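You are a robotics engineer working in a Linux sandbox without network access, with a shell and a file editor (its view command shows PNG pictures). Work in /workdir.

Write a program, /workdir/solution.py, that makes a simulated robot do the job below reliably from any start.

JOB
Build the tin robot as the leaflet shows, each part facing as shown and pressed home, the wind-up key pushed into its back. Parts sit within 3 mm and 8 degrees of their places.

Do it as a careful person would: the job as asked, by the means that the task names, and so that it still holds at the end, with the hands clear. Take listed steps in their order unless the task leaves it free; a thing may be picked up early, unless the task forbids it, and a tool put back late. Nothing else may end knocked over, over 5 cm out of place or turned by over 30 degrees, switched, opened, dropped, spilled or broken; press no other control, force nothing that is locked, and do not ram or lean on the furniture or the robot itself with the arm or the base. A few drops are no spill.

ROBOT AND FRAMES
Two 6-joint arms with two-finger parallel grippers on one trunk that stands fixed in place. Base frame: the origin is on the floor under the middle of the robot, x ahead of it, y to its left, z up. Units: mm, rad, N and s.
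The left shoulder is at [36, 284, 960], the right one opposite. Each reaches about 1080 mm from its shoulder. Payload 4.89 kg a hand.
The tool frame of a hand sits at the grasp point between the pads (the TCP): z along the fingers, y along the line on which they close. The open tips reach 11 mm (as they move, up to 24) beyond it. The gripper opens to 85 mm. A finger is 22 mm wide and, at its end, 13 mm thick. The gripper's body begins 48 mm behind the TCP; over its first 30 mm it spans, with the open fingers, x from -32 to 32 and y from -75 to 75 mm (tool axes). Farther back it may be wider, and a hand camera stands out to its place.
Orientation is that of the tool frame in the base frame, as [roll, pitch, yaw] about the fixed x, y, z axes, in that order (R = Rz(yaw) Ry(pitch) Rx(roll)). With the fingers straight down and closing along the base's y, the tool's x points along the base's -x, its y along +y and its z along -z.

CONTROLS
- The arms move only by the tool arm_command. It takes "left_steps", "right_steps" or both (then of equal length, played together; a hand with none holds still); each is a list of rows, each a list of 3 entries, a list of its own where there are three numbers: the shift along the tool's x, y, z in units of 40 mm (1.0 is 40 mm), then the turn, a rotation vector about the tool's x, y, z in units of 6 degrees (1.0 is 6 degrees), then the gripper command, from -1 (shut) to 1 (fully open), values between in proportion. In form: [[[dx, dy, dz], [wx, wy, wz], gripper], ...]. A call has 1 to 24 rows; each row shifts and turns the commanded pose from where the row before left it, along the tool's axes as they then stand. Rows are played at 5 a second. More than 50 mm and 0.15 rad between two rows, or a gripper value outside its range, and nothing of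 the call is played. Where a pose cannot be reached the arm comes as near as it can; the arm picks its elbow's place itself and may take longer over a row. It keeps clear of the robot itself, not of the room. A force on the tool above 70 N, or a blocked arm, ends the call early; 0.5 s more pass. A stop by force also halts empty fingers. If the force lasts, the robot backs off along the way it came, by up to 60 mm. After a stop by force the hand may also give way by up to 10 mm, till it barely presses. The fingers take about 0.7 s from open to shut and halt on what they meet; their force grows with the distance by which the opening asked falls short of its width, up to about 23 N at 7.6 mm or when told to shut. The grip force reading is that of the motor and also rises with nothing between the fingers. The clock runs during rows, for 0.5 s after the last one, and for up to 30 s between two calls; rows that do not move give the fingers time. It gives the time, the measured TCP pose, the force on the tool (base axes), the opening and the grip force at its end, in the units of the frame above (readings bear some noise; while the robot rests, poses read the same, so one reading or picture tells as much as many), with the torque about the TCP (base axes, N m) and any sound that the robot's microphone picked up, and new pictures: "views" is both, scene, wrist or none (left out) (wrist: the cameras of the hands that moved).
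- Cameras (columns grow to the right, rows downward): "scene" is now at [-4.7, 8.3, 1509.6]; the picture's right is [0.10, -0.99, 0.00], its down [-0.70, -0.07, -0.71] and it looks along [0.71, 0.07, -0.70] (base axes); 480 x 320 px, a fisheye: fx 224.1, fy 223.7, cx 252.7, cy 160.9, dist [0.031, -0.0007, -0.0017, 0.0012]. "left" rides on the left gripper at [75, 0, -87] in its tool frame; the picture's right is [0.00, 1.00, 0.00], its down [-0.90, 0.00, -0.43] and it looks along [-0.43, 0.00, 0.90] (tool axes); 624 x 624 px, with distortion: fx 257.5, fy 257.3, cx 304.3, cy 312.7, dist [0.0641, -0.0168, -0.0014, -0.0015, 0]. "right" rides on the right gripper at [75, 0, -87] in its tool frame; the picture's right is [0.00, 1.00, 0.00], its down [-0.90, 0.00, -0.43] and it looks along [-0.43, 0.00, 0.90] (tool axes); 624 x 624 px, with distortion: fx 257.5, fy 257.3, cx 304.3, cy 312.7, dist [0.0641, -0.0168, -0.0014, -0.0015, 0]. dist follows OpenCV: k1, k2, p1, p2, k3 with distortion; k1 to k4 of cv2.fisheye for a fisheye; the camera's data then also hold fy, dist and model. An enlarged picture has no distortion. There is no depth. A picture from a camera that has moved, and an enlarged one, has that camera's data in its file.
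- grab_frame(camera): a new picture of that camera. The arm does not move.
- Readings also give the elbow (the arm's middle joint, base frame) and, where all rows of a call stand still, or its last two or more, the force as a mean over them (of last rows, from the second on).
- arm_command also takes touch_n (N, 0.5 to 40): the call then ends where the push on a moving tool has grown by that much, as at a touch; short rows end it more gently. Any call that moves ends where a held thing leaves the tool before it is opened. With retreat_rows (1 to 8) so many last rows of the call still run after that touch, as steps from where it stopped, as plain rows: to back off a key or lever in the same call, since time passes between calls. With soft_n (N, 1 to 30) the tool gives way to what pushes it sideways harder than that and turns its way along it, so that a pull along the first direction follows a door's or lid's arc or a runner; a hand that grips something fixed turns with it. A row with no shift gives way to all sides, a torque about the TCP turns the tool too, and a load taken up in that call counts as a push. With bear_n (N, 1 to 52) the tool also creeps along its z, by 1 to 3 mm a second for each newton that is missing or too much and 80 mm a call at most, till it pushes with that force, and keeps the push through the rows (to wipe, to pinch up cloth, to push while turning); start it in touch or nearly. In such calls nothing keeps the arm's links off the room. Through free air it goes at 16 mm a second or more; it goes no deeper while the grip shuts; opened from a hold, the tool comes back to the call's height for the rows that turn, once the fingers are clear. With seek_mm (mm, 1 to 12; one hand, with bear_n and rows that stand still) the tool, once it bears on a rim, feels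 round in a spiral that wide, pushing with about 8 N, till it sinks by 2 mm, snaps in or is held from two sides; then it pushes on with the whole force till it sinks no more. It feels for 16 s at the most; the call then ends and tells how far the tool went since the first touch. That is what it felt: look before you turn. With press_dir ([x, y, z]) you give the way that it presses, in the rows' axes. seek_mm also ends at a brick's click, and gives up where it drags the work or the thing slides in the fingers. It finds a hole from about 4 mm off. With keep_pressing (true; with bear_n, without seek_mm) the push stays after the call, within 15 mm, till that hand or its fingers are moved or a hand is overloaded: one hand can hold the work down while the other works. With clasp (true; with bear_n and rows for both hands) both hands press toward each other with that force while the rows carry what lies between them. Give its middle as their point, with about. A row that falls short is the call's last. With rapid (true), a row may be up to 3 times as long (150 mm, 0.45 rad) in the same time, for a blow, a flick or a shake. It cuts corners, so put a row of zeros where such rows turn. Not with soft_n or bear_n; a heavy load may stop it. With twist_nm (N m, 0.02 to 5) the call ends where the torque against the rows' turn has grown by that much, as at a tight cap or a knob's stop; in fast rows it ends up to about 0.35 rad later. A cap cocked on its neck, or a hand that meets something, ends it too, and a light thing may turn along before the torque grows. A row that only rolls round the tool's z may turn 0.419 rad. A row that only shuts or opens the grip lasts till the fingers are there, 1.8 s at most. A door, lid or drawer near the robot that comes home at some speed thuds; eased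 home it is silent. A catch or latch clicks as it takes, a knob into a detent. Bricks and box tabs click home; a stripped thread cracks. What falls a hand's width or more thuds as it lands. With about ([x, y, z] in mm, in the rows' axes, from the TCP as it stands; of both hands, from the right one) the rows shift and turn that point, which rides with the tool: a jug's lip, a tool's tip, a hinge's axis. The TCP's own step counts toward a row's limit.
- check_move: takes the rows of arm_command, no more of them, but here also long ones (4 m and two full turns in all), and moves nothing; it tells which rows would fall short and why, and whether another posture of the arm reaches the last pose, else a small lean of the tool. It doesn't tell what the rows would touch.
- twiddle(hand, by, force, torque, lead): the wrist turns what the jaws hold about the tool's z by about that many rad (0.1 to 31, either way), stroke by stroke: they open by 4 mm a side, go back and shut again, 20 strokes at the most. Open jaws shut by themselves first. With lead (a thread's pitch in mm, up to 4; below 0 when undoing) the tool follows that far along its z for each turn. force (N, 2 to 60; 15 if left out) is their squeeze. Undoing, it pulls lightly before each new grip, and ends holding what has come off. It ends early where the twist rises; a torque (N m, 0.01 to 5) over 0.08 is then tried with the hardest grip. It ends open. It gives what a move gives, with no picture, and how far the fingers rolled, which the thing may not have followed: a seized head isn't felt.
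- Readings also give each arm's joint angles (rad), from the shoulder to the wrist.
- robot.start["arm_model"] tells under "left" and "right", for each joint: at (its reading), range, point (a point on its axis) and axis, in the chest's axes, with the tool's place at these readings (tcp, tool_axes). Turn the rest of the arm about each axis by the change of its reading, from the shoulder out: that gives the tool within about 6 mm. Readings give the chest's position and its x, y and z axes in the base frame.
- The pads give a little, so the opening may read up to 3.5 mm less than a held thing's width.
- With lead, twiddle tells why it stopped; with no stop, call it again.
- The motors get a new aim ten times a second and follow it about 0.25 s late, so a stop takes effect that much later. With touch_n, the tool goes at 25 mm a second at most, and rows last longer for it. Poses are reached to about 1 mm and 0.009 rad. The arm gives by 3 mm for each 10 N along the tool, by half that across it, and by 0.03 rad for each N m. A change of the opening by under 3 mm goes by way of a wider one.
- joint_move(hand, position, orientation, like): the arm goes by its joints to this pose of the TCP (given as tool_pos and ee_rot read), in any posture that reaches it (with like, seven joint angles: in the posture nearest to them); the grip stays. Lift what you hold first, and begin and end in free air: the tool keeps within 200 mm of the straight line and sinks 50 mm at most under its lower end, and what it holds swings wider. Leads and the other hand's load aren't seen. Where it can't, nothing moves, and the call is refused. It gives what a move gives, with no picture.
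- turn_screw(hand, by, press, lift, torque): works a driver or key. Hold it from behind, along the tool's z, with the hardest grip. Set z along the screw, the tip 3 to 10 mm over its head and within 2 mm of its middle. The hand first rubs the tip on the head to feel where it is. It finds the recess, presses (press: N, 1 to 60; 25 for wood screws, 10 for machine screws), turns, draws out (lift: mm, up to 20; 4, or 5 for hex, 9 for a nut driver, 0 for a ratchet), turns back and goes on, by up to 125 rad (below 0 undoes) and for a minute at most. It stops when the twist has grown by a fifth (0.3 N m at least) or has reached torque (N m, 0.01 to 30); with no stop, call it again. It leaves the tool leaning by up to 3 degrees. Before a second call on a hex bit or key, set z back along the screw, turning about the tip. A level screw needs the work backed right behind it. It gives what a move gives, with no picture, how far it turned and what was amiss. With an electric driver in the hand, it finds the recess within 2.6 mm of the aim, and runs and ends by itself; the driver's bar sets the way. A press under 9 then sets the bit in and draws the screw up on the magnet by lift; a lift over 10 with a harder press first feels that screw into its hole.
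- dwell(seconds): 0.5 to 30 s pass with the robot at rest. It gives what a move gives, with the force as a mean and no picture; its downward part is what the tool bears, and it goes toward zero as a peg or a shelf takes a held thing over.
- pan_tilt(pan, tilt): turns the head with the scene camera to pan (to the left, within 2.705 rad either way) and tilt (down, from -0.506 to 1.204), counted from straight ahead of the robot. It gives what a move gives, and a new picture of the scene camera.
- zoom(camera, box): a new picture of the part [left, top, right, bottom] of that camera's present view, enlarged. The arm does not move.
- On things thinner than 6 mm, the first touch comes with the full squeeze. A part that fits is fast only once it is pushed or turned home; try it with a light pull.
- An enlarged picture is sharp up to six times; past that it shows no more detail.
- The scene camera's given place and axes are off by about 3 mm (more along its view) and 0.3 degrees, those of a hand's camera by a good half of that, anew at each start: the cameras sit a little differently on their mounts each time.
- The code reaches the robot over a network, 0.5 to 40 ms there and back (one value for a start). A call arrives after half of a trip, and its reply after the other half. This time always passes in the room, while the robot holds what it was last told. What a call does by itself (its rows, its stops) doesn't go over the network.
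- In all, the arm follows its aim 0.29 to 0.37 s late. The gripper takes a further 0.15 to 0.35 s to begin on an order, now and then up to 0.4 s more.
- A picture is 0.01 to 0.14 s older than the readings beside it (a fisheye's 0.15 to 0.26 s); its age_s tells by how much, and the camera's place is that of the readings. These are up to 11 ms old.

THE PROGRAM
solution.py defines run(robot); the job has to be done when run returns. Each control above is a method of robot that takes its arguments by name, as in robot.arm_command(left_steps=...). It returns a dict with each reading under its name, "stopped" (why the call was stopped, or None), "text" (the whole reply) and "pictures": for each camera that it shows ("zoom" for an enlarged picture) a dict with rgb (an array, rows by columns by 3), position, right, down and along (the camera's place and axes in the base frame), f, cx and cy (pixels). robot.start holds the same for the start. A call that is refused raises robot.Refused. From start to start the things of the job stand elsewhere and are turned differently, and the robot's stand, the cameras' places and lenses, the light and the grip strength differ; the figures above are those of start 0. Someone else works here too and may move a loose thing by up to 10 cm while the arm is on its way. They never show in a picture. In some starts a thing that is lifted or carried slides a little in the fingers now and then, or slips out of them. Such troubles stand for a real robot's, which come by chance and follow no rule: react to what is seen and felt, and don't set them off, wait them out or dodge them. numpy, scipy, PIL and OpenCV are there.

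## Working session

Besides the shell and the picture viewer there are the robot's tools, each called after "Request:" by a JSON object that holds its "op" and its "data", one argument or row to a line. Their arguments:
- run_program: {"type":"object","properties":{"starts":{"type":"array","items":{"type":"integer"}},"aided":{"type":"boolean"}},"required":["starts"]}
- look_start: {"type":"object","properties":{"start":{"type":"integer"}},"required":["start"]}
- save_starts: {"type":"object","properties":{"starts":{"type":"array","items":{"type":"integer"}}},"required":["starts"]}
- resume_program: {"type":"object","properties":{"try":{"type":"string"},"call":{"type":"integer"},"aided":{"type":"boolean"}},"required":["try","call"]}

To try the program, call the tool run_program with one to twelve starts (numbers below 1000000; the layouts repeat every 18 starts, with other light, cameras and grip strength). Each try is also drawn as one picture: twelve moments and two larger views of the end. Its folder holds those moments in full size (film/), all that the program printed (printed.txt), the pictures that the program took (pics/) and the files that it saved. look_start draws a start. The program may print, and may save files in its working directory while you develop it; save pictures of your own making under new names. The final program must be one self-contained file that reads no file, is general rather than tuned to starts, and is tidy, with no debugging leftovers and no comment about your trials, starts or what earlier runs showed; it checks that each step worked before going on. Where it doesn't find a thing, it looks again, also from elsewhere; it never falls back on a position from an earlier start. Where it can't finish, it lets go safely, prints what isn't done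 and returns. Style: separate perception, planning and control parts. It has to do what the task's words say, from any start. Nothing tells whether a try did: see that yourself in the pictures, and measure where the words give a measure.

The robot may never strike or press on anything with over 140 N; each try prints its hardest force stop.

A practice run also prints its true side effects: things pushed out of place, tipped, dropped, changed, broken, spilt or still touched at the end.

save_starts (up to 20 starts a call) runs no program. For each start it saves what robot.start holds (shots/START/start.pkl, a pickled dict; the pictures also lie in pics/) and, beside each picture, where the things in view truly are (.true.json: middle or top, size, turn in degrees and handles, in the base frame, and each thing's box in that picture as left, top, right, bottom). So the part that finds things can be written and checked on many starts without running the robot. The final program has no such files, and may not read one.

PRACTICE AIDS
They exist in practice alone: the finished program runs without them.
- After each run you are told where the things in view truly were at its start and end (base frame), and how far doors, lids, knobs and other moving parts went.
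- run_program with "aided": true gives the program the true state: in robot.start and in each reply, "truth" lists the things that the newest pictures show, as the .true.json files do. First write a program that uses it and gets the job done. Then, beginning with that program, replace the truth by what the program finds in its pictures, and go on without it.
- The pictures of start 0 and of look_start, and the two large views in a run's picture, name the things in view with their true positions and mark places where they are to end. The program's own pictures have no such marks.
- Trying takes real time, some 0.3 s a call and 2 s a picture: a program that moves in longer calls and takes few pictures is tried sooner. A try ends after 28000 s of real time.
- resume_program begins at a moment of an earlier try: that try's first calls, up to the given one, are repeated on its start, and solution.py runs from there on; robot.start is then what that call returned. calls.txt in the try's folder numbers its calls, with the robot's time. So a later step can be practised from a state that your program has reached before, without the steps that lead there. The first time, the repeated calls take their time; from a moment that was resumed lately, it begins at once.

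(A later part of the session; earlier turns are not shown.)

View /tmp/ends.png

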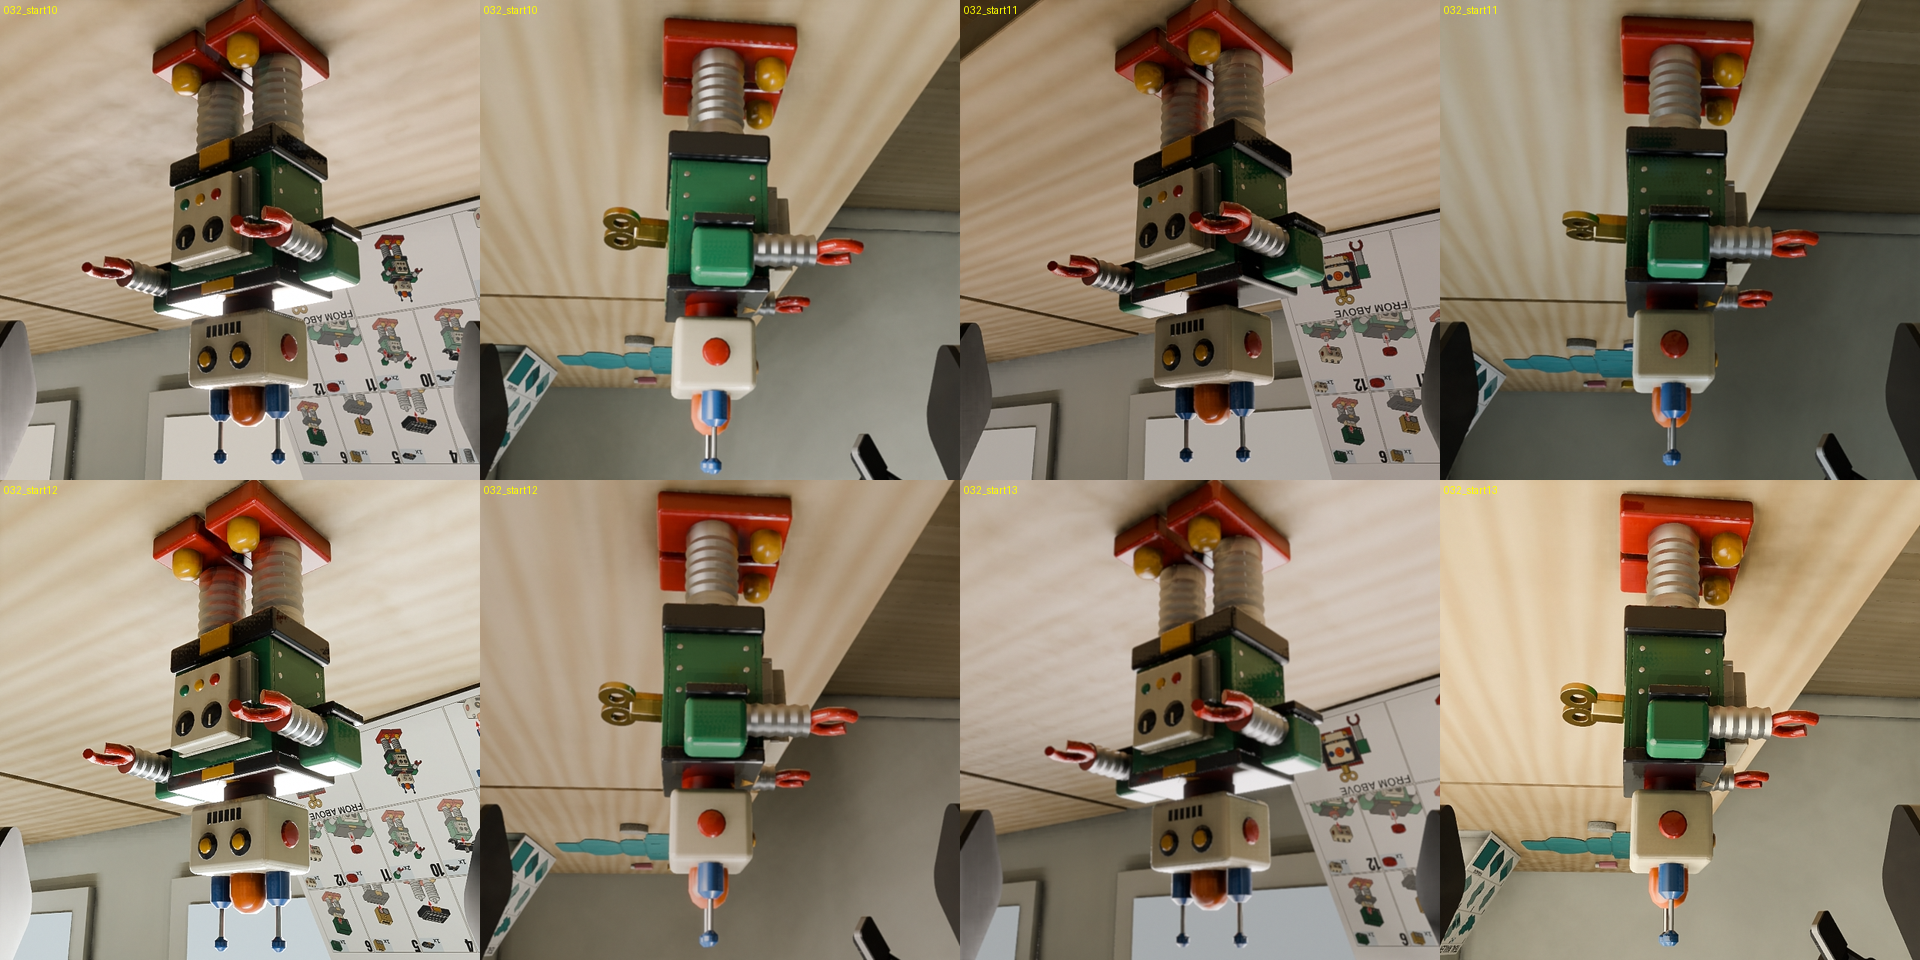

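```bash
cd /workdir; grep -n -i "trouble" runs/032_start12/trace.txt; n=$(grep -n -i "did not find" runs/032_start12/trace.txt | head -1 | cut -d: -f1); sed -n "$((n-25)),$((n+30))p" runs/032_start12/trace.txt | cut -c1-220; for s in 10 11 12 13; do grep -c PUSH runs/032_start$s/trace.txt; done
```

```text
72:[304 c140] TROUBLE in take the fingers did not find the leg
[234 c105]   fit take [32] lamp 0.78/58 [-0.  -0.7  0. ] r[0. 0. 0.]
[240 c107]    shut 17.8
[240 c107]   took lamp 684.2,-264.3,-47 right w 17.8 (17.9) tilt 0 [0.2 0.  0.9] r[0. 0. 0.]
[246 c111]   fit line_up [33, 34] toy 0.60/786 [-0.1 -0.1 -0.1] r[ 0.1 -0.  -0.3] | lamp 0.61/92 [ 0.2  0.9 -0.2] r[-0.1  0.  -0. ]
[246 c111]   fit line_up [33, 34] lamp 0.59/93 [ 0.3  0.1 -0.2] r[-0.2 -1.8 -0.2]
[248 c113]    > r {'soft_n': 30, 'touch_n': 3} [-0.5  0.   0.7] w 17.8 z 784.2 stopped in row 9 (right hand): the force on the to 
[250 c113]   insert True [-0.4  0.3  1.8] r[ 0.  -0.1  0.3]
[250 c114]    > r {'bear_n': 7} [-1.5 -0.7  6.4] w 17.8 z 784.0  
[252 c115]    > r {'bear_n': 12} [-3.7 -2.8 11.5] w 17.8 z 783.0 heard: snap 
[257 c118]   fit shortfalls [35] toy 0.61/457 [-0.9 -0.2 -0.1] r[0.  0.1 0.1]
[257 c118]   fit shortfalls [35] lamp 0.48/50 [-0.1  0.1 -1.7] r[ 2.  -2.7  2.7]
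[257 c118]   short [-0.2]
[257 c118] == state 3 leg call 118 cpu 36
[264 c122]   fit take [36] leg 0.54/205 [-0.2 -0.1 -0. ] r[ 0. -0.  0.]
[270 c124]    shut 30.1
[270 c124]   took leg 662.0,184.1,-16 left w 30.1 (30.0) tilt 0 [-0.3  0.   1.1] r[0. 0. 0.]
[276 c127]   fit line_up [37, 38] toy 0.58/803 [ 0.8 -0.2 -0.1] r[-0.   0.1  0.2] | leg 0.54/579 [-0.   0.  -0.1] r[-0.   0.  -0.3]
[276 c127]   fit line_up [37, 38] leg 0.54/578 [-0. -0. -0.] r[-0.  0. -0.]
[285 c131]   insert True [ 0.2 -0.9  0.2] r[-0.2 -0.   0.2]
[288 c134]   fit shortfalls [39] toy 0.54/911 [ 0.3 -0.3  0.1] r[0.1 0.1 0.5]
[288 c134]   fit shortfalls [39] leg 0.52/473 [ 0.3 -0.4 -1.3] r[0.2 0.4 1.4]
[288 c134]   short [0.2]
[288 c134] == state 4 leg call 134 cpu 38
[296 c137]   fit take [40] leg 0.53/229 [ 0.1 -0.   0. ] r[ 0.  0. -0.]
[302 c139]    shut 0.0
[304 c140] TROUBLE in take the fingers did not find the leg
[305 c141] == state look_around call 141 cpu 40
[322 c157]   fit look_around [41, 42, 43, 44, 45, 46, 47, 48] toy 0.57/2112 [ 0.1  0.7 -0. ] r[-0.  -0.  -0.3]
[322 c157]   find ['leg'] [41, 42, 43, 44, 45, 46, 47, 48] [('leg 854.6,-115.5,-144', np.float64(0.69))]
[346 c166]   fit search [49, 50, 51, 52] leg 0.18/1424 [ 3.3 -4.7  0. ] r[ 0. -0.  0.]
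[346 c166]   fit search [49, 50, 51, 52] leg 0.19/1422 [ 3.3 -4.7  0. ] r[ 0. -0.  0.]
[346 c166]   fit search [49, 50, 51, 52] leg 0.34/1429 [ 5.1 -6.6 -0.3] r[0.2 0.2 5.6]
[346 c166]   fit search [49, 50, 51, 52] leg 0.34/1419 [ 5.1 -6.6 -0.3] r[0.3 0.2 7.2]
[346 c166]   fit search [49, 50, 51, 52] leg 0.17/1715 [-0.3  0.1  0. ] r[-0.   0.   0.2]
[346 c166]   fit search [49, 50, 51, 52] leg 0.17/1718 [-0.4  0.1  0. ] r[-0.   0.   0.3]
[346 c166]   fit search [49, 50, 51, 52] leg 0.16/1738 [-0.  -0.1 -0.1] r[-1.2  3.5 -0.1]
[346 c166]   fit search [49, 50, 51, 52] leg 0.16/1730 [-0.1 -0.2 -0.1] r[-1.3  3.3 -0. ]
[346 c166]   fit search [49, 50, 51, 52] leg 0.16/1724 [ 0.  -0.4  0. ] r[-0.  -0.  -0.9]
[346 c166]   fit search [49, 50, 51, 52] leg 0.16/1722 [ 0.1 -0.5  0. ] r[-0.  -0.  -0.9]
[346 c166]   fit search [49, 50, 51, 52] leg 0.16/1650 [-0.7  0.8  0. ] r[ 9.3 -1.6 -0.3]
[346 c166]   fit search [49, 50, 51, 52] leg 0.16/1653 [-0.7  0.8  0. ] r[10.1 -2.6 -0.4]
[346 c166]   fit search [49, 50, 51, 52] leg 0.16/1716 [-0.2 -0.1 -0. ] r[ 0.   0.  -1.1]
[346 c166]   fit search [49, 50, 51, 52] leg 0.16/1716 [-0.1 -0.2 -0. ] r[ 0.   0.  -1.1]
[346 c166]   fit search [49, 50, 51, 52] leg 0.17/1726 [-0.2  0.2  0.1] r[0.4 1.5 0.2]
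[346 c166]   fit search [49, 50, 51, 52] leg 0.17/1722 [-0.2  0.2  0.1] r[-0.   2.   0.2]
[346 c166]   fit search [49, 50, 51, 52] leg 0.18/1429 [-3.6 -2.3  0. ] r[-0. -0. -0.]
[346 c166]   fit search [49, 50, 51, 52] leg 0.18/1430 [-3.7 -2.2  0. ] r[-0. -0. -0.]
[346 c166]   fit search [49, 50, 51, 52] leg 0.34/1422 [ 5.2 -6.6 -0.3] r[0.3 0.2 7.7]
[346 c166]   fit search [49, 50, 51, 52] leg 0.34/1411 [ 5.2 -6.6 -0.4] r[0.4 0.1 7.5]
[346 c166]   fit search [49, 50, 51, 52] leg 0.33/1418 [-0.  -0.1 -0. ] r[ 0.  0. -0.]
[346 c166]   fit search [49, 50, 51, 52] leg 0.33/1417 [ 0.  -0.1 -0. ] r[ 0.  0. -0.]
[346 c166]   fit search [49, 50, 51, 52] leg 0.34/1425 [-0.  -0.1 -0.3] r[ 0.2  0.2 -0.1]
[346 c166]   fit search [49, 50, 51, 52] leg 0.34/1419 [-0.  -0.1 -0.3] r[0.2 0.2 0. ]
[346 c166]   ident ['leg'] [49, 50, 51, 52] leg 854.6,-114.9,129 0.28 26s
[346 c166] found leg 854.6,-114.9,129 
[346 c166] == state 4 leg call 166 cpu 72
0
0
0
0
```

```bash
cd /workdir; cat src/f_control.py src/e_grasp.py
```

```text
# ------------------------------------------------------------------ control

class Trouble(Exception):
    """A step did not go as planned."""


class Hand:
    """One arm with its gripper and camera. Its load, if any, has the pose hold in the tool frame."""

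    def __init__(self, body, name):
        self.body, self.name, self.sign = body, name, 1 if name == 'left' else -1
        self.lens = body.robot.start['pictures'][name]
        self.error, self.offset, self.looks = np.zeros(7), np.zeros(3), 0
        self.asked = OPEN
        self.load = self.hold = self.grasp = None

    def reading(self, name):
        return self.body.state[f'{self.name}_{name}']

    @property
    def other(self):
        return self.body.hands[HANDS[self.name == HANDS[0]]]

    @property
    def tool(self):
        """The tool's pose as read, brought in line with the camera's."""
        pose = shift(*self.offset + self.reading('tool_pos'))
        pose[:3, :3] = Rotation.from_euler('xyz', self.reading('ee_rot')).as_matrix()
        return pose

    @property
    def width(self):
        return self.reading('grip_width')

    @property
    def carried(self):
        """Boxes round the hand and its load, in the tool frame."""
        if self.load:
            return Boxes.join([hand_boxes(round(self.width)), PART_BOXES[self.load.kind].at(self.hold)])
        return Boxes.join([hand_boxes(round(self.width)), hand_boxes(round(self.asked))])

    @property
    def bulk(self):
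        """Ample boxes round the forearm, the hand and its load."""
        solved = solve_arm(self.name, self.tool)
        boxes = Boxes.join([self.carried.at(self.tool), *(solved[1:] if solved else ())])
        return Boxes(boxes.centres, boxes.axes, boxes.halves + 14)

    def check_load(self):
        """Notice a load that has left the fingers, or that hangs in them by a thinner place."""
        load = self.load
        if load and self.width < self.grasp.width - 5:
            top = apply(self.hold, load.shape.points)[:, 2].min()
            self.hold = shift(z=max(fingertip(self.width) - 3 - top, 0)) @ self.hold
            self.load, self.grasp = load if self.width > 1.5 else None, self.grasp._replace(width=self.width)
            raise Trouble(f'the {load.kind} slipped')

    def rows(self, path):
        rows, before = [], self.tool
        for pose in path:
            step = inv(before) @ pose
            rows.append([(step[:3, 3] / 40).tolist(), (rotvec(step) / np.radians(6)).tolist(), 2 * self.asked / OPEN - 1])
            before = pose
        return rows

    def play(self, path, **options):
        """Follow a path; returns why the arm stopped early, or None."""
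        while path:
            stopped = self.body.command({self.name: self.rows(path[:24])}, **options)
            if stopped:
                return stopped
            path = path[24:] and between(self.tool, path[24]) + path[25:]
        return None

    def glide(self, *legs, **options):
        """Go straight along legs, each a pose and the mm a row; a compliant call lands more exactly than a plain one."""
        path = [self.tool]
        for pose, step in legs:
            path += between(path[-1], pose, step)
        return self.play(path[1:], soft_n=30, **options)

    def rise(self, height):
        self.glide((shift(z=height) @ self.tool, 20))

    def settle(self, target, within=0.45):
        for _ in range(3):
            off = inv(target) @ self.tool
            if norm(off[:2, 3]) < within and abs(off[2, 3]) < 2 * within and norm(rotvec(off)) < 0.01:
                break
            self.glide((target, 12))

    def fingers(self, width):
        self.asked = float(np.clip(width, 0, OPEN))
        if abs(self.width - self.asked) > 1:
            self.play([self.tool] * 2)

    def let_go(self, width, height):
        """Open the fingers so wide, and rise clear of the load."""
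        self.load = None
        self.fingers(width)
        self.rise(height)

    def bear(self, force, rows=5, **options):
        """Press along the tool's z."""
        self.play([self.tool] * rows, bear_n=force, **options)

    def look(self, point, radius):
        """An enlarged picture of the ball around a point."""
        local = apply(inv(self.tool @ CAMERA_IN_TOOL), point)
        flat = local[:2] / max(local[2], 20)
        k1, k2 = self.lens['dist'][:2]
        spread = min(flat @ flat, 2.0)
        bent = flat * (1 + k1 * spread + k2 * spread ** 2)
        size = len(self.lens['rgb'])
        half = int(np.clip(radius / max(local[2], 20) * self.lens['f'] * np.sqrt(1 + spread), size / 12, size / 2 - 1))
        u, v = np.clip(bent * self.lens['f'] + (self.lens['cx'], self.lens['cy']), half, size - half).astype(int).tolist()
        reply = self.body.call('zoom', camera=self.name, box=[u - half, v - half, u + half, v + half])
        self.looks += 1
        self.offset = self.offset + (reply['pictures']['zoom']['position'] - (self.tool @ CAMERA_IN_TOOL)[:3, 3]) / self.looks
        hands = [(hand.name, hand.tool, hand.width) for hand in self.body.hands.values()]
        return View(reply['pictures']['zoom'], self.name, self.error, hands)


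class Body:
    """The robot with its latest readings and the sounds that it has heard."""

    def __init__(self, robot):
        self.robot, self.state, self.sounds = robot, robot.start, set()
        self.hands = {name: Hand(self, name) for name in HANDS}

    def call(self, control, **arguments):
        try:
            reply = getattr(self.robot, control)(**arguments)
        except self.robot.Refused as refusal:
            raise Trouble(f'a call was refused: {refusal}') from refusal
        self.sounds.update(re.findall(r'\w+', ' '.join(re.findall(r'heard:(.*)', reply['text']))))
        return reply

    def command(self, rows, **options):
        """Play rows for one or both hands; returns why the arms stopped early, or None."""
        self.state = self.call('arm_command', **{name + '_steps': r for name, r in rows.items()}, **options)
        for hand in self.hands.values():
            hand.check_load()
        return self.state['stopped']

    def together(self, goals):
        """Move both hands straight to their goals through open air."""
        paths = {name: between(self.hands[name].tool, goal) for name, goal in goals.items()}
        count = max(map(len, paths.values())) + 2
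        for first in range(0, count, 24):
            rows = {name: self.hands[name].rows((path + path[-1:] * count)[first:min(first + 24, count)])
                    for name, path in paths.items()}
            if self.command(rows):
                raise Trouble('an arm was stopped in open air')


# The grip for fitting a part: its closing axis, the width there, the height of the fingertips, and its place.
Grip = collections.namedtuple('Grip', 'axis width height x y', defaults=(0.0, 0.0))
GRIPS = {
    'feet': Grip('x', 52, 60, 0, 6.2), 'lamp': Grip('x', 17.9, 2), 'leg': Grip('y', 30, 30),
    'hip': Grip('y', 57, 2.5, 0, -1.6), 'motor': Grip('y', 27.8, 22), 'chest': Grip('y', 50, 42),
    'panel': Grip('x', 40.2, 25.5, 0, -14.6), 'key': Grip('x', 38.8, 1.5, 0, 25), 'yoke': Grip('y', 10.4, 31.7),
    'arm': Grip('y', 27.8, 17), 'collar': Grip('y', 28.1, 1.5), 'head': Grip('y', 39.6, 14),
    'beacon': Grip('y', 19.8, 2), 'aerial': Grip('y', 12, 2, 4, 0),
}

# A step: the part's seat in the frame of the feet, how deep it goes in, the most force (N) to use
# on its catch (none if it has no catch), and the side from which it comes.
Step = collections.namedtuple('Step', 'kind seat depth catch side', defaults=(0, (0, 0, 1)))
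STEPS = [
    Step('feet', np.eye(4), 0),
    *(Step('lamp', shift(s * 22, -25, 15.9), 7, 26) for s in SIDES),
    *(Step('leg', shift(s * 22, 6.2, 15.9), 66) for s in SIDES),
    Step('hip', shift(0, 6.2, 70), 12, 26),
    Step('motor', shift(0, 6.2, 86.2), 8),
    Step('chest', shift(0, 6.2, 86), 8, 26),
    Step('panel', shift(0, -19.7, 98.3), 23.2),
    Step('key', shift(0, 31.7, 109), 34.5, 0, (0, 1, 0)),
    Step('yoke', shift(0, 6.2, 125.7), 22.3, 26),
    *(Step('arm', shift(s * 52.4, 6.2, 130.7), 10, 12) for s in SIDES),
    Step('collar', shift(0, 6.2, 155.7), 20.6),
    Step('head', shift(0, 6.2, 164.7), 11.6, 26),
    Step('beacon', shift(0, 6.2, 200.7), 7, 26),
    *(Step('aerial', shift(s * 18.6, 6.2, 200.7) @ turn(z=np.pi * (s < 0)), 7, 20) for s in SIDES),
]
PARTS = [step.kind for step in STEPS]
YAWS = np.arange(8) * np.pi / 4
LIFT = shift(z=82)
OVER_PARTS = TABLE_BOX.at(shift(z=66))
HAND_BODY = np.vstack([block(*spans) for spans in hand_blocks(0)[:4]])

# A grasp: pose is the part's pose, turned by its symmetry, and grip the tool's pose in that frame.
Grasp = collections.namedtuple('Grasp', 'hand pose grip width opening')


@functools.lru_cache(maxsize=None)
def hand_boxes(width):
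    return Boxes.of(hand_blocks(width))


def across(axis, flip, angle=0.0):
    """The tool's orientation when it closes along one of a part's axes, swung about that axis from straight above."""
    return turn(**{axis: angle}) @ turn(x=np.pi / 2 * (axis == 'z')) @ tool_at((0, 0, 0), flip + np.pi / 2 * (axis == 'x'))


def fitting_grips(kind):
    """The grip for fitting, either way round: its cost, the tool's pose in the part's frame, and the width."""
    grip = GRIPS[kind]
    place = shift(grip.x, grip.y, grip.height + fingertip(grip.width))
    return [(0.0, place @ across(grip.axis, flip), grip.width) for flip in (0.0, np.pi)]


@functools.lru_cache(maxsize=None)
def pinches(kind, axis, angle, flip):
    """Where pads from one direction hold a part squarely: their frame, and each pinch's cost, fingertip place and width."""
    shape, span = SHAPES[kind], 100
    frame = shift(*shape.centre) @ across(axis, flip, angle)
    cloud = apply(inv(frame), shape.cloud)
    sides = np.full((2, 2 * span, 2 * span), -99.0)
    for side, sign in zip(sides, SIDES):
        np.maximum.at(side, tuple(cloud[:, ::2].round().astype(int).T + span), sign * cloud[:, 1])
    low, high = maximum_filter(sides, (1, 27, 41))
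    thickness = maximum_filter(sides, (1, 3, 3)).sum(0)
    held, well_held = (maximum_filter(thickness, pad) > low + high - 0.3 for pad in ((17, 31), (7, 25)))
    x, tip = np.mgrid[-span:span, 18 - span:18 + span]
    nearest = np.where(sides[0] > -99, tip - 18, span).min(1)
    clear = tip < np.minimum(minimum_filter1d(nearest, 45) + 38, nearest.min() + 56)[:, None]
    good = held & clear & (low + high > 9) & (low + high < 76)
    doubt = 1 - uniform_filter(held * 1.0, 7)
    cost = np.abs(x) / 10 + np.abs(tip - 8) / 20 + 1.5 * ~well_held + 8 * doubt + np.abs(high - low) / 20
    return frame, cost[good], np.stack([x, (high - low) / 2, tip], -1)[good], (low + high)[good]


def carrying_grips(kind, start, end):
    """Grips that take a part from one pose on the table and leave it at another, or within 2.5 mm above it."""
    count = 24 if start[2, :3] @ end[2, :3] > 0.9 else 48
    for axis, k, flip in itertools.product('xz' if kind in ROUND else 'xyz', range(count), (0.0, np.pi)):
        angle = 2 * np.pi * k / count
        way = across(axis, flip, angle)
        if all((pose @ way)[2, 2] < -0.2 and abs((pose @ way)[2, 1]) < 0.18 for pose in (start, end)):
            frame, cost, tips, widths = pinches(kind, axis, angle, flip)
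            for tool, least in ((start @ frame, 1.6), (end @ frame, -2.5)):
                height, tilt = apply(tool, tips)[:, 2] - TABLE_Z, np.arccos(min(-tool[2, 2], 1))
                lowest = height - 11 * abs(tool[2, 0]) - (widths / 2 + 16) * abs(tool[2, 1])
                clear = (lowest > least) & (height + 20 * np.cos(tilt) + (HAND_BODY @ tool[2, :3]).min() > 12)
                cost = cost + tilt * (1 + 2 * tilt) + np.where(clear, 0.5 * (2 - lowest).clip(0), np.inf)
            for _ in range(2):
                if np.isfinite(cost).any():
                    best = cost.argmin()
                    grip = frame @ shift(*tips[best] - (0, 0, fingertip(widths[best])))
                    if all(practicable(pose @ grip, widths[best] + 12) for pose in (start, end)):
                        yield 1 + cost[best], grip, widths[best]
                    cost = np.where(norm(tips - tips[best], axis=1) < 14, np.inf, cost)


def rightings(thing):
    """Firm rests nearer to upright that one grip can bring a part to; failing those, poses from which it tips that way."""
    def gains(poses):
        poses = sorted((p for p in poses if p[2, 2] > min(thing.pose[2, 2] + 0.45, 0.99)), key=lambda p: -p[2, 2])
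        return [pose for pose in poses if any(carrying_grips(thing.kind, thing.pose, on_table(0, 0) @ pose))]

    angles = np.radians([135, 120, 105, 90, 75])
    tipped = [thing.pose @ turn(**{axis: angle}) for axis in 'xy' for angle in (*angles, *-angles)]
    return gains(rests(thing.kind, firm=True)) or gains(laid(thing.kind, pose) for pose in tipped)[:4]


def strain(hand, tool):
    """How awkward a pose is for the arm; None near the end of its reach or of the wrist's travel."""
    solved = solve_arm(hand, tool)
    if not solved or solved[0][2] < 0.36 or abs(solved[0][5]) > 2.85:
        return None
    return abs(solved[0][5]) + 0.5 / solved[0][2]


def access(hand, tool, opening, obstacles):
    """The clearance of an open hand that comes straight down to this pose; below zero where it cannot."""
    boxes = hand_boxes(round(opening))
    poses = [shift(z=s * LIFT[2, 3]) @ tool for s in (0, 0.5, 1)]
    if strain(hand, poses[0]) is None or strain(hand, poses[-1]) is None or \
            Boxes.join([Boxes.of(hand_blocks(opening)[:4]).at(tool), solve_arm(hand, tool)[1]]).gap(TABLE_BOX) < 12:
        return -1.0
    return min(clearance(hand, pose, boxes, obstacles, 15.0) or -1.0 for pose in poses)


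def practicable(tool, opening):
    """Whether an arm can hold the tool at this height and lean at all, given a handy spot and yaw."""
    poses = (shift(740, 300) @ turn(z=yaw) @ shift(*-tool[:2, 3]) @ tool for yaw in YAWS)
    return any(access('left', pose, opening, Boxes.of([])) > 0 for pose in poses)


def grasps(thing, grips, obstacles):
    """Ways to take a part with these grips, and their costs."""
    spins = 12 if thing.spins else 2 if thing.kind == 'motor' and thing.upright else 1
    for (cost, grip, width), hand, spin in itertools.product(grips, HANDS, range(spins)):
        pose = thing.pose @ turn(z=2 * np.pi * spin / spins)
        for play in (10, 6, 4):
            opening = min(width + 2 * play, OPEN)
            room = access(hand, pose @ grip, opening, obstacles)
            if room > 0.4 * play:
                yield cost + strain(hand, pose @ grip) + 20 / room + (10 - play) / 2, Grasp(hand, pose, grip, width, opening)
            if room > 0.4 * play or room <= -1 and strain(hand, pose @ grip) is None:
                break


def withdrawn(step, distance):
    """A part's pose in the frame of the feet, so far short of its seat."""
    return shift(*np.multiply(step.side, distance)) @ step.seat


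def toy_at(feet, count):
    """The toy of so many parts with its feet at this pose."""
    return [Thing(step.kind, feet @ step.seat) for step in STEPS[:count]]


class World:
    """What the robot believes: the room, the loose parts, the toy so far, unproven finds, and grips that missed."""

    def __init__(self, room):
        self.room, self.site = room, None
        self.loose, self.toy, self.hunches, self.misses = [], [], [], []

    @property
    def things(self):
        return self.loose + self.toy

    @property
    def missing(self):
        return collections.Counter(PARTS) - collections.Counter(thing.kind for thing in self.things)

    @property
    def stand(self):
        """The pose of the toy's feet, or where they are to be."""
        return self.toy[0].pose if self.toy else self.site

    def others(self, thing):
        return [other for other in self.things if other is not thing]

    def obstacles(self, but=None, toy=None):
        things = [thing for thing in self.loose if thing is not but] + (self.toy if toy is None else toy)
        return Boxes.join([boxes_of(things), self.room.boxes])

    def fitting_grasps(self, thing, step, toy=None):
        """Grasps, with their costs, by which a part can be taken from where it is and seated."""
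        for cost, grasp in grasps(thing, fitting_grips(thing.kind) if thing.upright else (), self.obstacles(thing.origin, toy)):
            stages = (step.seat, shift(z=50 * step.side[1]) @ withdrawn(step, step.depth + 16))
            strains = [strain(grasp.hand, self.stand @ stage @ grasp.grip) for stage in stages]
            if None not in strains:
                yield cost + strains[0], grasp

    def ready(self, thing):
        """Whether a part can be fitted from where it is once its turn has come."""
        count = max(k for k, kind in enumerate(PARTS) if kind == thing.kind)
        return any(self.fitting_grasps(thing, STEPS[count], toy_at(self.stand, count)))

    def choose_site(self):
        """The place for the toy, facing the robot, that has fewest parts in its way."""
        def cost(site):
            distances = np.array([norm((thing.middle - site[:3, 3])[:2]) - thing.shape.radius / 2
                                  for thing in self.loose if thing.kind != 'feet'])
            return ramp(-distances, -125, -75).sum() + abs(site[1, 3]) / 70 + max(self.room.front + 130 - site[0, 3], 0) / 30

        self.site = min((on_table(x, y, -np.pi / 2) for x in range(660, 731, 10) for y in range(-60, 61, 15)), key=cost)

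    def in_the_way(self):
        """Loose parts that lie on the site, or so near it that the growing toy would shut them in."""
        yard = Boxes.of([((-68, 68), (-62, 58), (0, 60))]).at(self.stand)
        return [thing for thing in self.loose if thing.kind != 'feet' and (
            boxes_of([thing]).gap(yard) < 0 or norm((thing.middle - self.stand[:3, 3])[:2]) < 170 and not self.ready(thing))]

    def free_spots(self, thing, rest):
        """For spots of open table, the handiest first: poses there from which a part can be fitted or righted."""
        def useful(placed):
            return self.ready(placed) if placed.upright else not placed.resting or any(grasps(placed, righting, others))

        others, lying = self.obstacles(thing), Thing(thing.kind, on_table(0, 0) @ rest)
        righting = [grip for better in (() if lying.upright else rightings(lying))
                    for grip in carrying_grips(thing.kind, lying.pose, on_table(0, 0) @ better)]
        spots = np.array([(x, y, TABLE_Z) for x in range(620, 900, 30) for y in range(-480, 481, 30)], float)
        spots = spots[self.room.holds(spots, thing.shape.radius + 35) & (norm(spots - self.stand[:3, 3], axis=1) > 175)]
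        cost = norm(spots - thing.middle, axis=1) + 2 * np.abs(spots[:, 0] - self.room.front - 170)
        for spot in spots[np.argsort(cost)] if righting or lying.upright or not lying.resting else ():
            placed = [Thing(thing.kind, on_table(*spot[:2], yaw) @ shift(*-lying.middle[:2]) @ rest, thing) for yaw in YAWS]
            poses = [t.pose for t in placed if boxes_of([t]).gap(others, 80) > (34 if lying.resting else 60) and useful(t)]
            if poses:
                yield poses

    def plan_move(self, thing, rest, spots):
        """A grasp, and a pose in this rest among the spots to which it can bring a part; or None."""
        obstacles = self.obstacles(thing)
        grips = list(carrying_grips(thing.kind, thing.pose, on_table(0, 0) @ rest))
        grips += fitting_grips(thing.kind) if thing.upright else []
        grips = [(cost + 4 * sum(np.allclose(grip, miss, atol=0.1) for miss in self.misses), grip, width)
                 for cost, grip, width in grips]
        options = sorted(grasps(thing, grips, obstacles), key=lambda option: option[0])[:40]
        for poses in itertools.islice(spots, 25 if options else 0):
            plans = [(cost + awkward + norm(rotvec(pose @ inv(grasp.pose))) / 2, grasp, pose)
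                     for pose, (cost, grasp) in itertools.product(poses, options)
                     if (awkward := strain(grasp.hand, pose @ grasp.grip)) is not None]
            for _, grasp, pose in sorted(plans, key=lambda plan: plan[0]):
                if access(grasp.hand, pose @ grasp.grip, grasp.opening, obstacles) > 6:
                    return grasp, pose
        return None

    def plan_betterment(self, thing):
        """A move that stands a part up where it can be fitted from, else one toward that, else of a neighbour."""
        neighbours = sorted(self.loose, key=lambda other: norm(other.middle - thing.middle))
        for part in (other for other in neighbours if norm(other.middle - thing.middle) < 130):
            for rest in [np.eye(4)] if part.upright else rightings(part) + [laid(part.kind, part.pose)]:
                spots = (poses for poses in self.free_spots(part, rest)
                         if part is thing or norm((poses[0][:3, 3] - thing.middle)[:2]) > 170)
                if plan := self.plan_move(part, rest, spots):
                    return part, *plan
        return None

    def plan_nudge(self, thing):
        """A hand, and the poses between which its shut fingers push a part toward open table; or None."""
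        others, skin = self.obstacles(thing), apply(thing.pose, thing.shape.skin)
        centre, random, options = apply(thing.pose, thing.shape.centre), np.random.default_rng(), []
        centre[2] = max(centre[2] - 6, TABLE_Z + 3)
        for heading in np.arange(16) * np.pi / 8 + random.random():
            lane = shift(*centre) @ turn(z=heading) @ shift(y=random.uniform(-0.25, 0.25) * thing.shape.radius)
            local, pushed = apply(inv(lane), skin), Thing(thing.kind, shift(*35 * lane[:3, 0]) @ thing.pose)
            struck = local[(np.abs(local[:, 1]) < 9) & (local[:, 2] > 0), 0]
            if not len(struck) or not self.room.holds(pushed.middle, thing.shape.radius + 20):
                continue
            tips = apply(lane, [(local[:, 0].min() - 26, 0, 0), (struck.min() + 12, 0, 0)])
            for hand, yaw, tilt in itertools.product(HANDS, YAWS, (0, 0.35, 0.7)):
                start, end = (tool_at(tip, yaw, tilt) @ shift(z=-fingertip(0)) for tip in tips + (0, 0, 11 * np.sin(tilt)))
                if access(hand, start, 0, Boxes.join([others, boxes_of([thing])])) > 5 and access(hand, end, 0, others) > 3:
                    cost = strain(hand, end) + 3 * tilt - boxes_of([pushed]).gap(others) / 8 + 2 * lane[0, 0]
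                    options.append((cost, hand, start, end))
        return min(options, key=lambda option: option[0])[1:] if options else None

    def lanes(self, start, end, load):
        """Lists of stops that keep a load low and over open table till it is near the end, the clearest first."""
        def stop(point, height):
            return shift(*point - last, height - end[2, 3]) @ end

        first, last = start[:2, 3], end[:2, 3]
        bends = (first + last) / 2 + 45.0 * np.array(list(itertools.product(range(-5, 6), repeat=2)))
        shares, cost = np.linspace(0, 1, 15)[:, None, None], 0
        for origin in (first, last):
            track = origin + shares * (bends - origin)
            risk = sum(1.0 * ~self.room.holds(np.insert(track, 2, TABLE_Z, axis=2), margin) for margin in (30, 60, 90))
            for thing in self.things[:len(self.loose) + 1]:
                risk += ramp(thing.shape.radius + load.shape.radius - norm(track - thing.middle[:2], axis=2), -20, 15)
            cost = cost + (1 + 6 * risk.mean(0)) * norm(bends - origin, axis=1)
        for bend, distance in itertools.product(bends[np.argsort(cost)[:30]], (110, 170, 230)):
            foot = last + (bend - last) * min(distance / (norm(bend - last) + 1), 1)
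            yield [stop(bend, start[2, 3]), stop(foot, start[2, 3]), stop(foot, max(start[2, 3], end[2, 3]))]
```

```bash
cd /workdir; grep -n " leg " runs/032_start12/trace.txt | grep -v "  fit" | head -8 | cut -c1-400; grep -m1 "find \[" runs/032_start12/trace.txt | cut -c1-900; cat src/a_shapes.py
```

```text
7:[89 c41] found chest 976.3,250.6,-153; hip 801.4,296.9,-69; feet 718.1,14.7,102; aerial 611.1,91.6,132; arm 897.7,392.0,82; collar 686.3,-362.4,-162; motor 761.1,-213.5,-16; key 751.7,-104.3,107; lamp 684.2,-263.6,-137; arm 954.6,-182.9,9; panel 787.1,-323.4,-82; beacon 795.6,111.9,175; lamp 683.4,292.4,-133; yoke 904.4,65.9,111; head 818.2,1.9,75; aerial 757.1,220.7,-160; leg 662.2,184.2,-166; 
59:[257 c118] == state 3 leg call 118 cpu 36
62:[270 c124]   took leg 662.0,184.1,-16 left w 30.1 (30.0) tilt 0 [-0.3  0.   1.1] r[0. 0. 0.]
69:[288 c134] == state 4 leg call 134 cpu 38
100:[346 c166]   ident ['leg'] [49, 50, 51, 52] leg 854.6,-114.9,129 0.28 26s
101:[346 c166] found leg 854.6,-114.9,129 
102:[346 c166] == state 4 leg call 166 cpu 72
105:[385 c171]   took leg 854.8,-115.3,-171 right w 29.2 (30.0) tilt 0 [-0.   0.   1.1] r[0. 0. 0.]
[322 c157]   find ['leg'] [41, 42, 43, 44, 45, 46, 47, 48] [('leg 854.6,-115.5,-144', np.float64(0.69))]
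"""Build the tin robot of the leaflet with two arms.

Sections: geometry and part shapes, perception, planning, control, and the job.
Lengths are in mm and angles in rad; poses are 4 x 4 matrices. In a part's own
frame z points up from its underside and its front faces -y.
"""
import collections
import contextlib
import functools
import heapq
import itertools
import re

import cv2
import numpy as np
from scipy.ndimage import maximum_filter, minimum_filter1d, uniform_filter, uniform_filter1d
from scipy.spatial import ConvexHull
from scipy.spatial.transform import Rotation

TABLE_Z = 740.0
HANDS = ('left', 'right')
OPEN = 85.0
inv = np.linalg.inv
norm = np.linalg.norm


# ----------------------------------------------------------------- geometry

def shift(x=0.0, y=0.0, z=0.0):
    pose = np.eye(4)
    pose[:3, 3] = x, y, z
    return pose


def turn(x=0.0, y=0.0, z=0.0):
    """The pose that turns by this rotation vector."""
    pose = np.eye(4)
    pose[:3, :3] = cv2.Rodrigues(np.array([x, y, z], float))[0]
    return pose


def apply(pose, points):
    return np.asarray(points, float) @ pose[:3, :3].T + pose[:3, 3]


def rotvec(matrix):
    return Rotation.from_matrix(matrix[:3, :3]).as_rotvec()


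def yaw_of(pose):
    return np.arctan2(pose[1, 0], pose[0, 0])


def wrap(angle, period=2 * np.pi):
    return (angle + period / 2) % period - period / 2


def on_table(x, y, yaw=0.0):
    return shift(x, y, TABLE_Z) @ turn(z=yaw)


def block(x, y, z, radius=0.0):
    """Corner points of a box whose edges may be rounded."""
    levels = 3 if radius >= 2 else 2
    ways = [d for d in itertools.product(range(levels), repeat=3) if max(d) == levels - 1]
    ways = np.array(ways if radius else [(1, 1, 1)], float)
    ways /= norm(ways, axis=1)[:, None]
    low, high = np.array([sorted(x), sorted(y), sorted(z)], float).T
    reach = (high - low) / 2 - radius + radius * ways
    return np.vstack([(low + high) / 2 + np.array(s) * reach for s in itertools.product((-1, 1), repeat=3)])


def lathe(profile, at=(0, 0, 0), axis='z', sides=24):
    """Points of a body of revolution with this (radius, height) profile."""
    angle = np.arange(sides) * 2 * np.pi / sides
    points = np.vstack([np.c_[r * np.cos(angle), r * np.sin(angle), np.full(sides, h)] for r, h in profile])
    return points[:, {'z': [0, 1, 2], 'y': [0, 2, 1], 'x': [2, 0, 1]}[axis]] + at


def pin(radius, foot, top, x=0.0, y=0.0, chamfer=1.0):
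    return lathe([(radius, foot), (radius, top - chamfer), (radius - chamfer, top)], (x, y, 0), sides=20)


def circle(radius, height, at=(0, 0, 0), axis='z', side=1):
    """A mark on a surface: its points and the way that the surface faces."""
    return lathe([(radius, height)], at, axis), side * np.eye(3)['xyz'.index(axis)]


def oblong(half_x, half_y, height, side):
    """A rectangular mark on a level surface."""
    corners = np.array([(1, 1, 1), (-1, 1, 1), (-1, -1, 1), (1, -1, 1)]) * (half_x, half_y, height)
    return corners, np.array([0, 0, side])


def scatter(faces, count):
    """Points spread evenly over triangles (each a colour, corners and a normal), with their normals and colours."""
    colours, corners, normals = (np.array(column) for column in zip(*faces))
    area = np.cumsum(norm(np.cross(corners[:, 1] - corners[:, 0], corners[:, 2] - corners[:, 0]), axis=1))
    face = np.searchsorted(area, (np.arange(count) + 0.5) * area[-1] / count)
    blend = np.random.default_rng(0).dirichlet((1, 1, 1), count)
    return np.einsum('nk,nkj->nj', blend, corners[face]), normals[face], colours[face]


def centroid(solids):
    """The centre of volume of convex solids."""
    cones = np.vstack([np.insert(points[ConvexHull(points).simplices], 0, points.mean(0), axis=1) for points in solids])
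    return np.average(cones.mean(1), axis=0, weights=np.abs(np.linalg.det(cones[:, 1:] - cones[:, :1])))


class Shape:
    """A union of coloured convex solids, with circles marked on them."""

    def __init__(self, solids, marks=()):
        self.solids = solids
        self.points = np.vstack([points for _, points in solids])
        self.low, self.high = self.points.min(0), self.points.max(0)
        self.middle = (self.low + self.high) / 2
        self.radius = norm(self.points - self.middle, axis=1).max()
        self.hulls, ends, normals, faces, colours = [], [], [], [], []
        for colour, points in solids:
            hull = ConvexHull(points)
            face, k = np.nonzero(hull.neighbors > np.arange(len(hull.neighbors))[:, None])
            pair = np.stack([hull.equations[face, :3], hull.equations[hull.neighbors[face, k], :3]], 1)
            bent = (pair[:, 0] * pair[:, 1]).sum(1) < 0.9999
            corners = np.c_[hull.simplices[face, (k + 1) % 3], hull.simplices[face, (k + 2) % 3]]
            ends.append(points[corners[bent]])
            normals.append(pair[bent])
            colours += [colour] * bent.sum()
            centre = points.mean(0)
            planes = np.unique(hull.equations.round(4), axis=0)
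            self.hulls.append((colour, centre, norm(points - centre, axis=1).max(), planes))
            faces += [(colour, points[s], e[:3]) for s, e in zip(hull.simplices, hull.equations)]
        for points, normal in marks:
            ends.append(np.stack([points, np.roll(points, 1, 0)], 1))
            normals.append(np.tile(normal, (len(points), 2, 1)))
        self.ends, self.normals = np.vstack(ends), np.vstack(normals)
        self.sharp = (self.normals[:, 0] * self.normals[:, 1]).sum(1) < 0.55
        self.sharp[len(colours):] = True
        self.edge_colour = np.array(colours + ['mark'] * (len(self.ends) - len(colours)))
        self.skin, self.skin_normal, self.skin_colour = scatter(faces, 900)
        self.cloud = scatter(faces, 16000)[0]
        self.centre = centroid([points for _, points in solids])
        self.wrapping = ConvexHull(self.points).equations

    def encloses(self, points):
        """Which points lie within the shape's convex hull."""
        return (points @ self.wrapping[:, :3].T + self.wrapping[:, 3]).max(1) < 0

    def hides(self, points, eye, grow=-0.08, colours=None):
        """Which points this shape, grown by so much, hides from the eye; with colours, by a solid of their own."""
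        ray = eye - points
        length = norm(ray, axis=1)
        ray = ray / length[:, None]
        hidden = np.zeros(len(points), bool)

        def passing(centre, radius):
            offset = centre - points
            along = (offset * ray).sum(1)
            return ((offset ** 2).sum(1) - along ** 2 < (radius + 2 * max(grow, 0)) ** 2) & (along > -radius)

        if not passing(self.middle, self.radius).any():
            return hidden
        for colour, centre, radius, planes in self.hulls:
            k = np.nonzero(~hidden & passing(centre, radius) & (colours is None or colours == colour))[0]
            if len(k):
                slope = ray[k] @ planes[:, :3].T
                slope[np.abs(slope) < 1e-9] = 1e-9
                cross = -(points[k] @ planes[:, :3].T + planes[:, 3] - grow) / slope
                enter = np.where(slope < 0, cross, 0).max(1).clip(0)
                hidden[k] = enter < np.minimum(np.where(slope > 0, cross, 1e9).min(1), length[k])
        return hidden

    def outline(self, eye, gap):
        """Visible edge points so far apart, their directions, and how plain each edge should be."""
        facing = np.einsum('nkj,nj->nk', self.normals, eye - self.ends[:, 0]) > 0
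        contour = facing[:, 0] != facing[:, 1]
        edge = np.nonzero(contour | (facing[:, 0] & self.sharp))[0]
        way = self.ends[edge, 1] - self.ends[edge, 0]
        length = norm(way, axis=1)
        total = np.cumsum(length)
        station = np.arange(gap / 2, total[-1], gap)
        k = np.searchsorted(total, station)
        direction = way[k] / length[k, None]
        points = self.ends[edge[k], 1] - direction * (total[k] - station)[:, None]
        seen = ~self.hides(points, eye)
        points, edge = points[seen], edge[k][seen]
        backed = self.hides(points, 2 * points - eye, colours=self.edge_colour[edge])
        weight = np.where(contour[edge] & ~backed, 1.0, np.where(self.sharp[edge], 0.35, 0.0))
        return points[weight > 0], direction[seen][weight > 0], weight[weight > 0]

    def surface(self, eye):
        """Visible surface points, their colours, and how squarely they face the eye."""
        ray = eye - self.skin
        facing = (ray * self.skin_normal).sum(1) / norm(ray, axis=1)
        k = np.nonzero(facing > 0.2)[0]
        k = k[~self.hides(self.skin[k] + 0.1 * self.skin_normal[k], eye)]
        return self.skin[k], self.skin_colour[k], facing[k]


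# -------------------------------------------------------------- part shapes

SIDES = (-1, 1)


def feet_shape():
    solids = []
    for s in SIDES:
        solids += [('red', block((s * 3.3, s * 40.6), (-37.5, 37.5), (0, 15.9), 2)),
                   ('steel', pin(3.95, 15.9, 82, s * 22, 6.2)),
                   ('steel', pin(3.9, 15.9, 22.9, s * 22, -25))]
    return Shape(solids)


def leg_shape():
    solids = [('steel', lathe([(15, 0), (15, 6), (13, 9.5)])),
              ('steel', lathe([(13, 44.5), (15, 48), (15, 53.5), (14.5, 54)]))]
    solids += [('steel', lathe([(13, z - 3.5), (15, z), (13, z + 3.5)])) for z in range(13, 42, 7)]
    return Shape(solids, [circle(5.1, 54), circle(5.1, 0, side=-1)])


def hip_shape():
    solids = [('black', block((-38.9, 38.9), (-26.9, 26.9), (0, 15.8), 1.9)),
              ('yellow', block((-11.1, 11.1), (-30.1, -26), (2, 14.5), 0.8))]
    for s in SIDES:
        solids += [('black', block((s * 20.8, s * 31.7), (-21.5, 21.5), (14, 24), 1.2)),
                   ('black', block((-23, 23), (s * 15, s * 21.5), (14, 24), 1.2))]
    return Shape(solids, [oblong(21.3, 15.5, 24, 1), *(circle(4.5, 0, (s * 22, 0, 0), side=-1) for s in SIDES)])


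def motor_shape():
    drum = [(x, s * y, z) for x in (-12.7, 12.7) for s in SIDES for y, z in ((5.2, 44), (3.1, 45.6), (0.1, 46.3))]
    solids = [('brass', block((-19.9, 19.9), (-13.9, 13.9), (0, 44))), ('black', np.array(drum))]
    return Shape(solids, [circle(3.55, s * 13.9, (0, 0, 30.2), 'y', s) for s in SIDES])


def chest_shape():
    solids = [('steel', block((-27.3, 27.3), (-31.5, -25), (10, 12)))]
    for s in SIDES:
        solids += [('green', block((-35, 35), (s * 25, s * 22.3), (0, 62))),
                   ('green', block((s * 35, s * 32.3), (-22.3, 22.3), (0, 62))),
                   ('steel', block((s * 24.6, s * 27.3), (-29, -25), (12, 35.5))),
                   ('steel', block((s * 20.8, s * 27.3), (-31.5, -29), (12, 35.5)))]
    return Shape(solids, [circle(r, 25.4, (0, 0, 30), 'y') for r in (7.1, 4.2)])


def panel_shape():
    solids = [('cream', block((-24, 24), (-3.1, 0), (0, 42))),
              ('cream', block((-20.1, 20.1), (-13.6, -1), (0, 42.1), 1.5))]
    solids += [('black', lathe([(7, -14.1), (7, -13)], (s * 9.5, 0, 30), 'y')) for s in SIDES]
    solids += [(colour, lathe([(3.15, -14.6), (3.15, -13)], (x, 0, 11), 'y', 12))
               for x, colour in ((-11, 'red'), (0, 'yellow'), (11, 'green'))]
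    return Shape(solids)


def key_shape():
    solids = [('brass', lathe([(8, 0), (8, 18)], (0, 0, 7), 'y', 6)),
              ('steel', lathe([(1.9, -34), (2.9, -33), (2.9, 0)], (0, 0, 7), 'y', 16))]
    solids += [('brass', lathe([(9.9, 5), (9.9, 9)], (s * 9.5, 25, 0))) for s in SIDES]
    return Shape(solids, [circle(4.45, 7 + 2 * up, (s * 9.5, 25, 0), side=up) for s in SIDES for up in SIDES])


def yoke_shape():
    arrow = [(x, y, z) for z in (29, 30.2) for x, y in ((0, -24), (-8.2, -16.7), (8.2, -16.7))]
    solids = [('black', block((-38.6, 38.6), (-24.9, 24.9), (22.3, 30), 0.8)),
              ('steel', block((-5.2, 5.2), (-5.2, 5.2), (28, 50.6), 1)),
              ('yellow', block((-11.1, 11.1), (-25.2, -24), (22.9, 29.6))),
              ('yellow', np.array(arrow))]
    for s in SIDES:
        solids += [('black', block((s * 36, s * 39), (-13.8, 13.8), (0, 23))),
                   ('black', block((s * 36, s * 64.1), (-13.8, 13.8), (0, 5), 0.5)),
                   ('steel', block((s * 48.6, s * 56.2), (-3.8, 3.8), (3, 15), 1))]
    return Shape(solids)


def arm_shape():
    around = np.arange(8) * np.pi / 4
    reach = 11.1 + 2.75 * np.cos(around)
    claw = [np.c_[reach * np.sin(a), reach * np.cos(a) - 54.8, 8.1 + 2.75 * np.sin(around)]
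            for a in np.linspace(-2.42, 2.42, 9)]
    solids = [('green', block((-10.9, 10.9), (-13.9, 13.9), (0, 24), 3.8)),
              ('steel', lathe([(7.8, -13.9), (7.8, -43.2)], (0, 0, 8.1), 'y', 16))]
    return Shape(solids + [('red', np.vstack(claw[k:k + 2])) for k in range(8)], [oblong(4.3, 4.3, 0, -1)])


def head_shape():
    solids = [('cream', block((-25.9, 25.9), (-19.8, 19.8), (0, 36), 3.7)), ('steel', pin(4, 36, 42.9))]
    for s in SIDES:
        solids += [('steel', pin(2.55, 36, 42.9, s * 18.6, 0, 0.8)),
                   ('red', lathe([(6.7, s * 25), (6.7, s * 26.7), (6, s * 27.4)], (0, 0, 18.1), 'x')),
                   ('black', lathe([(6.9, -19), (6.9, -20)], (s * 11, 0, 22.5), 'y')),
                   ('yellow', lathe([(3.6, -19), (3.6, -21)], (s * 11, 0, 22.5), 'y', 12))]
    return Shape(solids, [oblong(5.7, 5.7, 0, -1)])


def aerial_shape():
    return Shape([('blue', lathe([(6, 0), (6, 13), (2.7, 16.3)])),
                  ('steel', lathe([(1.3, 16.3), (1.3, 32)], sides=10)),
                  ('blue', lathe([(1.5, 30.5), (3.55, 32.9), (3.55, 34.9), (1.5, 37.2)], sides=16))])


SHAPES = {
    'feet': feet_shape(), 'leg': leg_shape(), 'hip': hip_shape(), 'motor': motor_shape(),
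    'chest': chest_shape(), 'panel': panel_shape(), 'key': key_shape(), 'yoke': yoke_shape(),
    'arm': arm_shape(), 'head': head_shape(), 'aerial': aerial_shape(),
    'lamp': Shape([('yellow', lathe([(8.95, 0), (8.95, 8.6), (7.65, 12), (3.4, 14.6)]))], [circle(4.4, 0, side=-1)]),
    'beacon': Shape([('orange', lathe([(9.9, 0), (9.9, 10.4), (8.25, 15.3), (4, 19.3)]))], [circle(4.4, 0, side=-1)]),
    'collar': Shape([('red', lathe([(14.05, 0), (14.05, 9)], sides=32))], [circle(8.4, 9), circle(8.4, 0, side=-1)]),
}
ROUND = ('lamp', 'leg', 'collar', 'beacon', 'aerial')
REVERSIBLE = ('leg', 'collar', 'key')


def laid(kind, pose):
    """A part turned as in this pose, and touching the plane z = 0 near the origin."""
    return shift(*-pose[:2, 3], -apply(pose, SHAPES[kind].points)[:, 2].min()) @ pose


@functools.lru_cache(maxsize=None)
def rests(kind, firm=False):
    """The poses in which a part can lie on the plane z = 0, or only those hard to upset; the most upright first."""
    shape, found = SHAPES[kind], [np.eye(4)]
    rocking = lathe([(np.sin(angle), -np.cos(angle)) for angle in (0.18, 0.4)[:1 + firm]], sides=12)[slice(3, None, 6) if kind in ROUND else slice(None)]
    for down in sorted(shape.wrapping, key=lambda plane: -plane[3] - plane[:3] @ shape.centre):
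        heading = np.pi if kind in ROUND else np.arctan2(down[0], down[1])
        pose = turn(x=-np.arccos(np.clip(-down[2], -1, 1))) @ turn(z=heading)
        points = apply(pose, shape.points - shape.centre)
        stable = (points @ rocking.T).max(0).min() > -points[:, 2].min() - 0.03
        new = all(pose[2, :3] @ other[2, :3] < 0.95 for other in found)
        if stable and new and not (kind in REVERSIBLE and pose[2, 2] < -0.9):
            found.append(laid(kind, pose))
    return sorted(found, key=lambda pose: -pose[2, 2])


def fingertip(width):
    """How far the fingertips reach beyond the TCP at this opening."""
    return float(np.interp(width, (0, 10, 25, 40, 56, 71, 85), (24, 24.3, 23.7, 22.5, 19.9, 16, 10.7)))


def hand_blocks(width):
    """The hand as boxes (x, y and z ranges) in the tool frame."""
    tip, half = fingertip(width), width / 2
    blocks = [((-32, 32), (-75, 75), (-100, -48)), ((-39, 39), (-39, 39), (-290, -95)),
              ((-58, 0), (-18, 18), (-124, -82)), ((30, 102), (-17, 17), (-128, -81))]
    for s in SIDES:
        blocks += [((-11, 11), (s * half, s * (half + 13)), (tip - 40, tip)),
                   ((-15, 15), (s * (half + 1), s * min(half + 33, 75)), (tip - 58, tip - 38)),
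                   ((-19, 19), (s * 52, s * 76), (-50, -33)),
                   ((-19, 19), (s * min(half, 10), s * (half + 14)), (-50, tip - 45))]
    return blocks


class Thing:
    """A part of some kind at some pose; a trial copy knows the thing that it stands for."""

    def __init__(self, kind, pose, origin=None):
        self.kind, self.pose, self.origin = kind, pose, origin or self

    @property
    def shape(self):
        return SHAPES[self.kind]

    @property
    def middle(self):
        return apply(self.pose, self.shape.middle)

    @property
    def upright(self):
        return self.pose[2, 2] > 0.95

    @property
    def resting(self):
        """Whether it would stay as it is on the table."""
        return any(rest[2, :3] @ self.pose[2, :3] > 0.99 for rest in rests(self.kind))

    @property
    def spins(self):
        """Whether it looks the same when turned about the vertical."""
        return self.kind in ROUND and abs(self.pose[2, 2]) > 0.95
```

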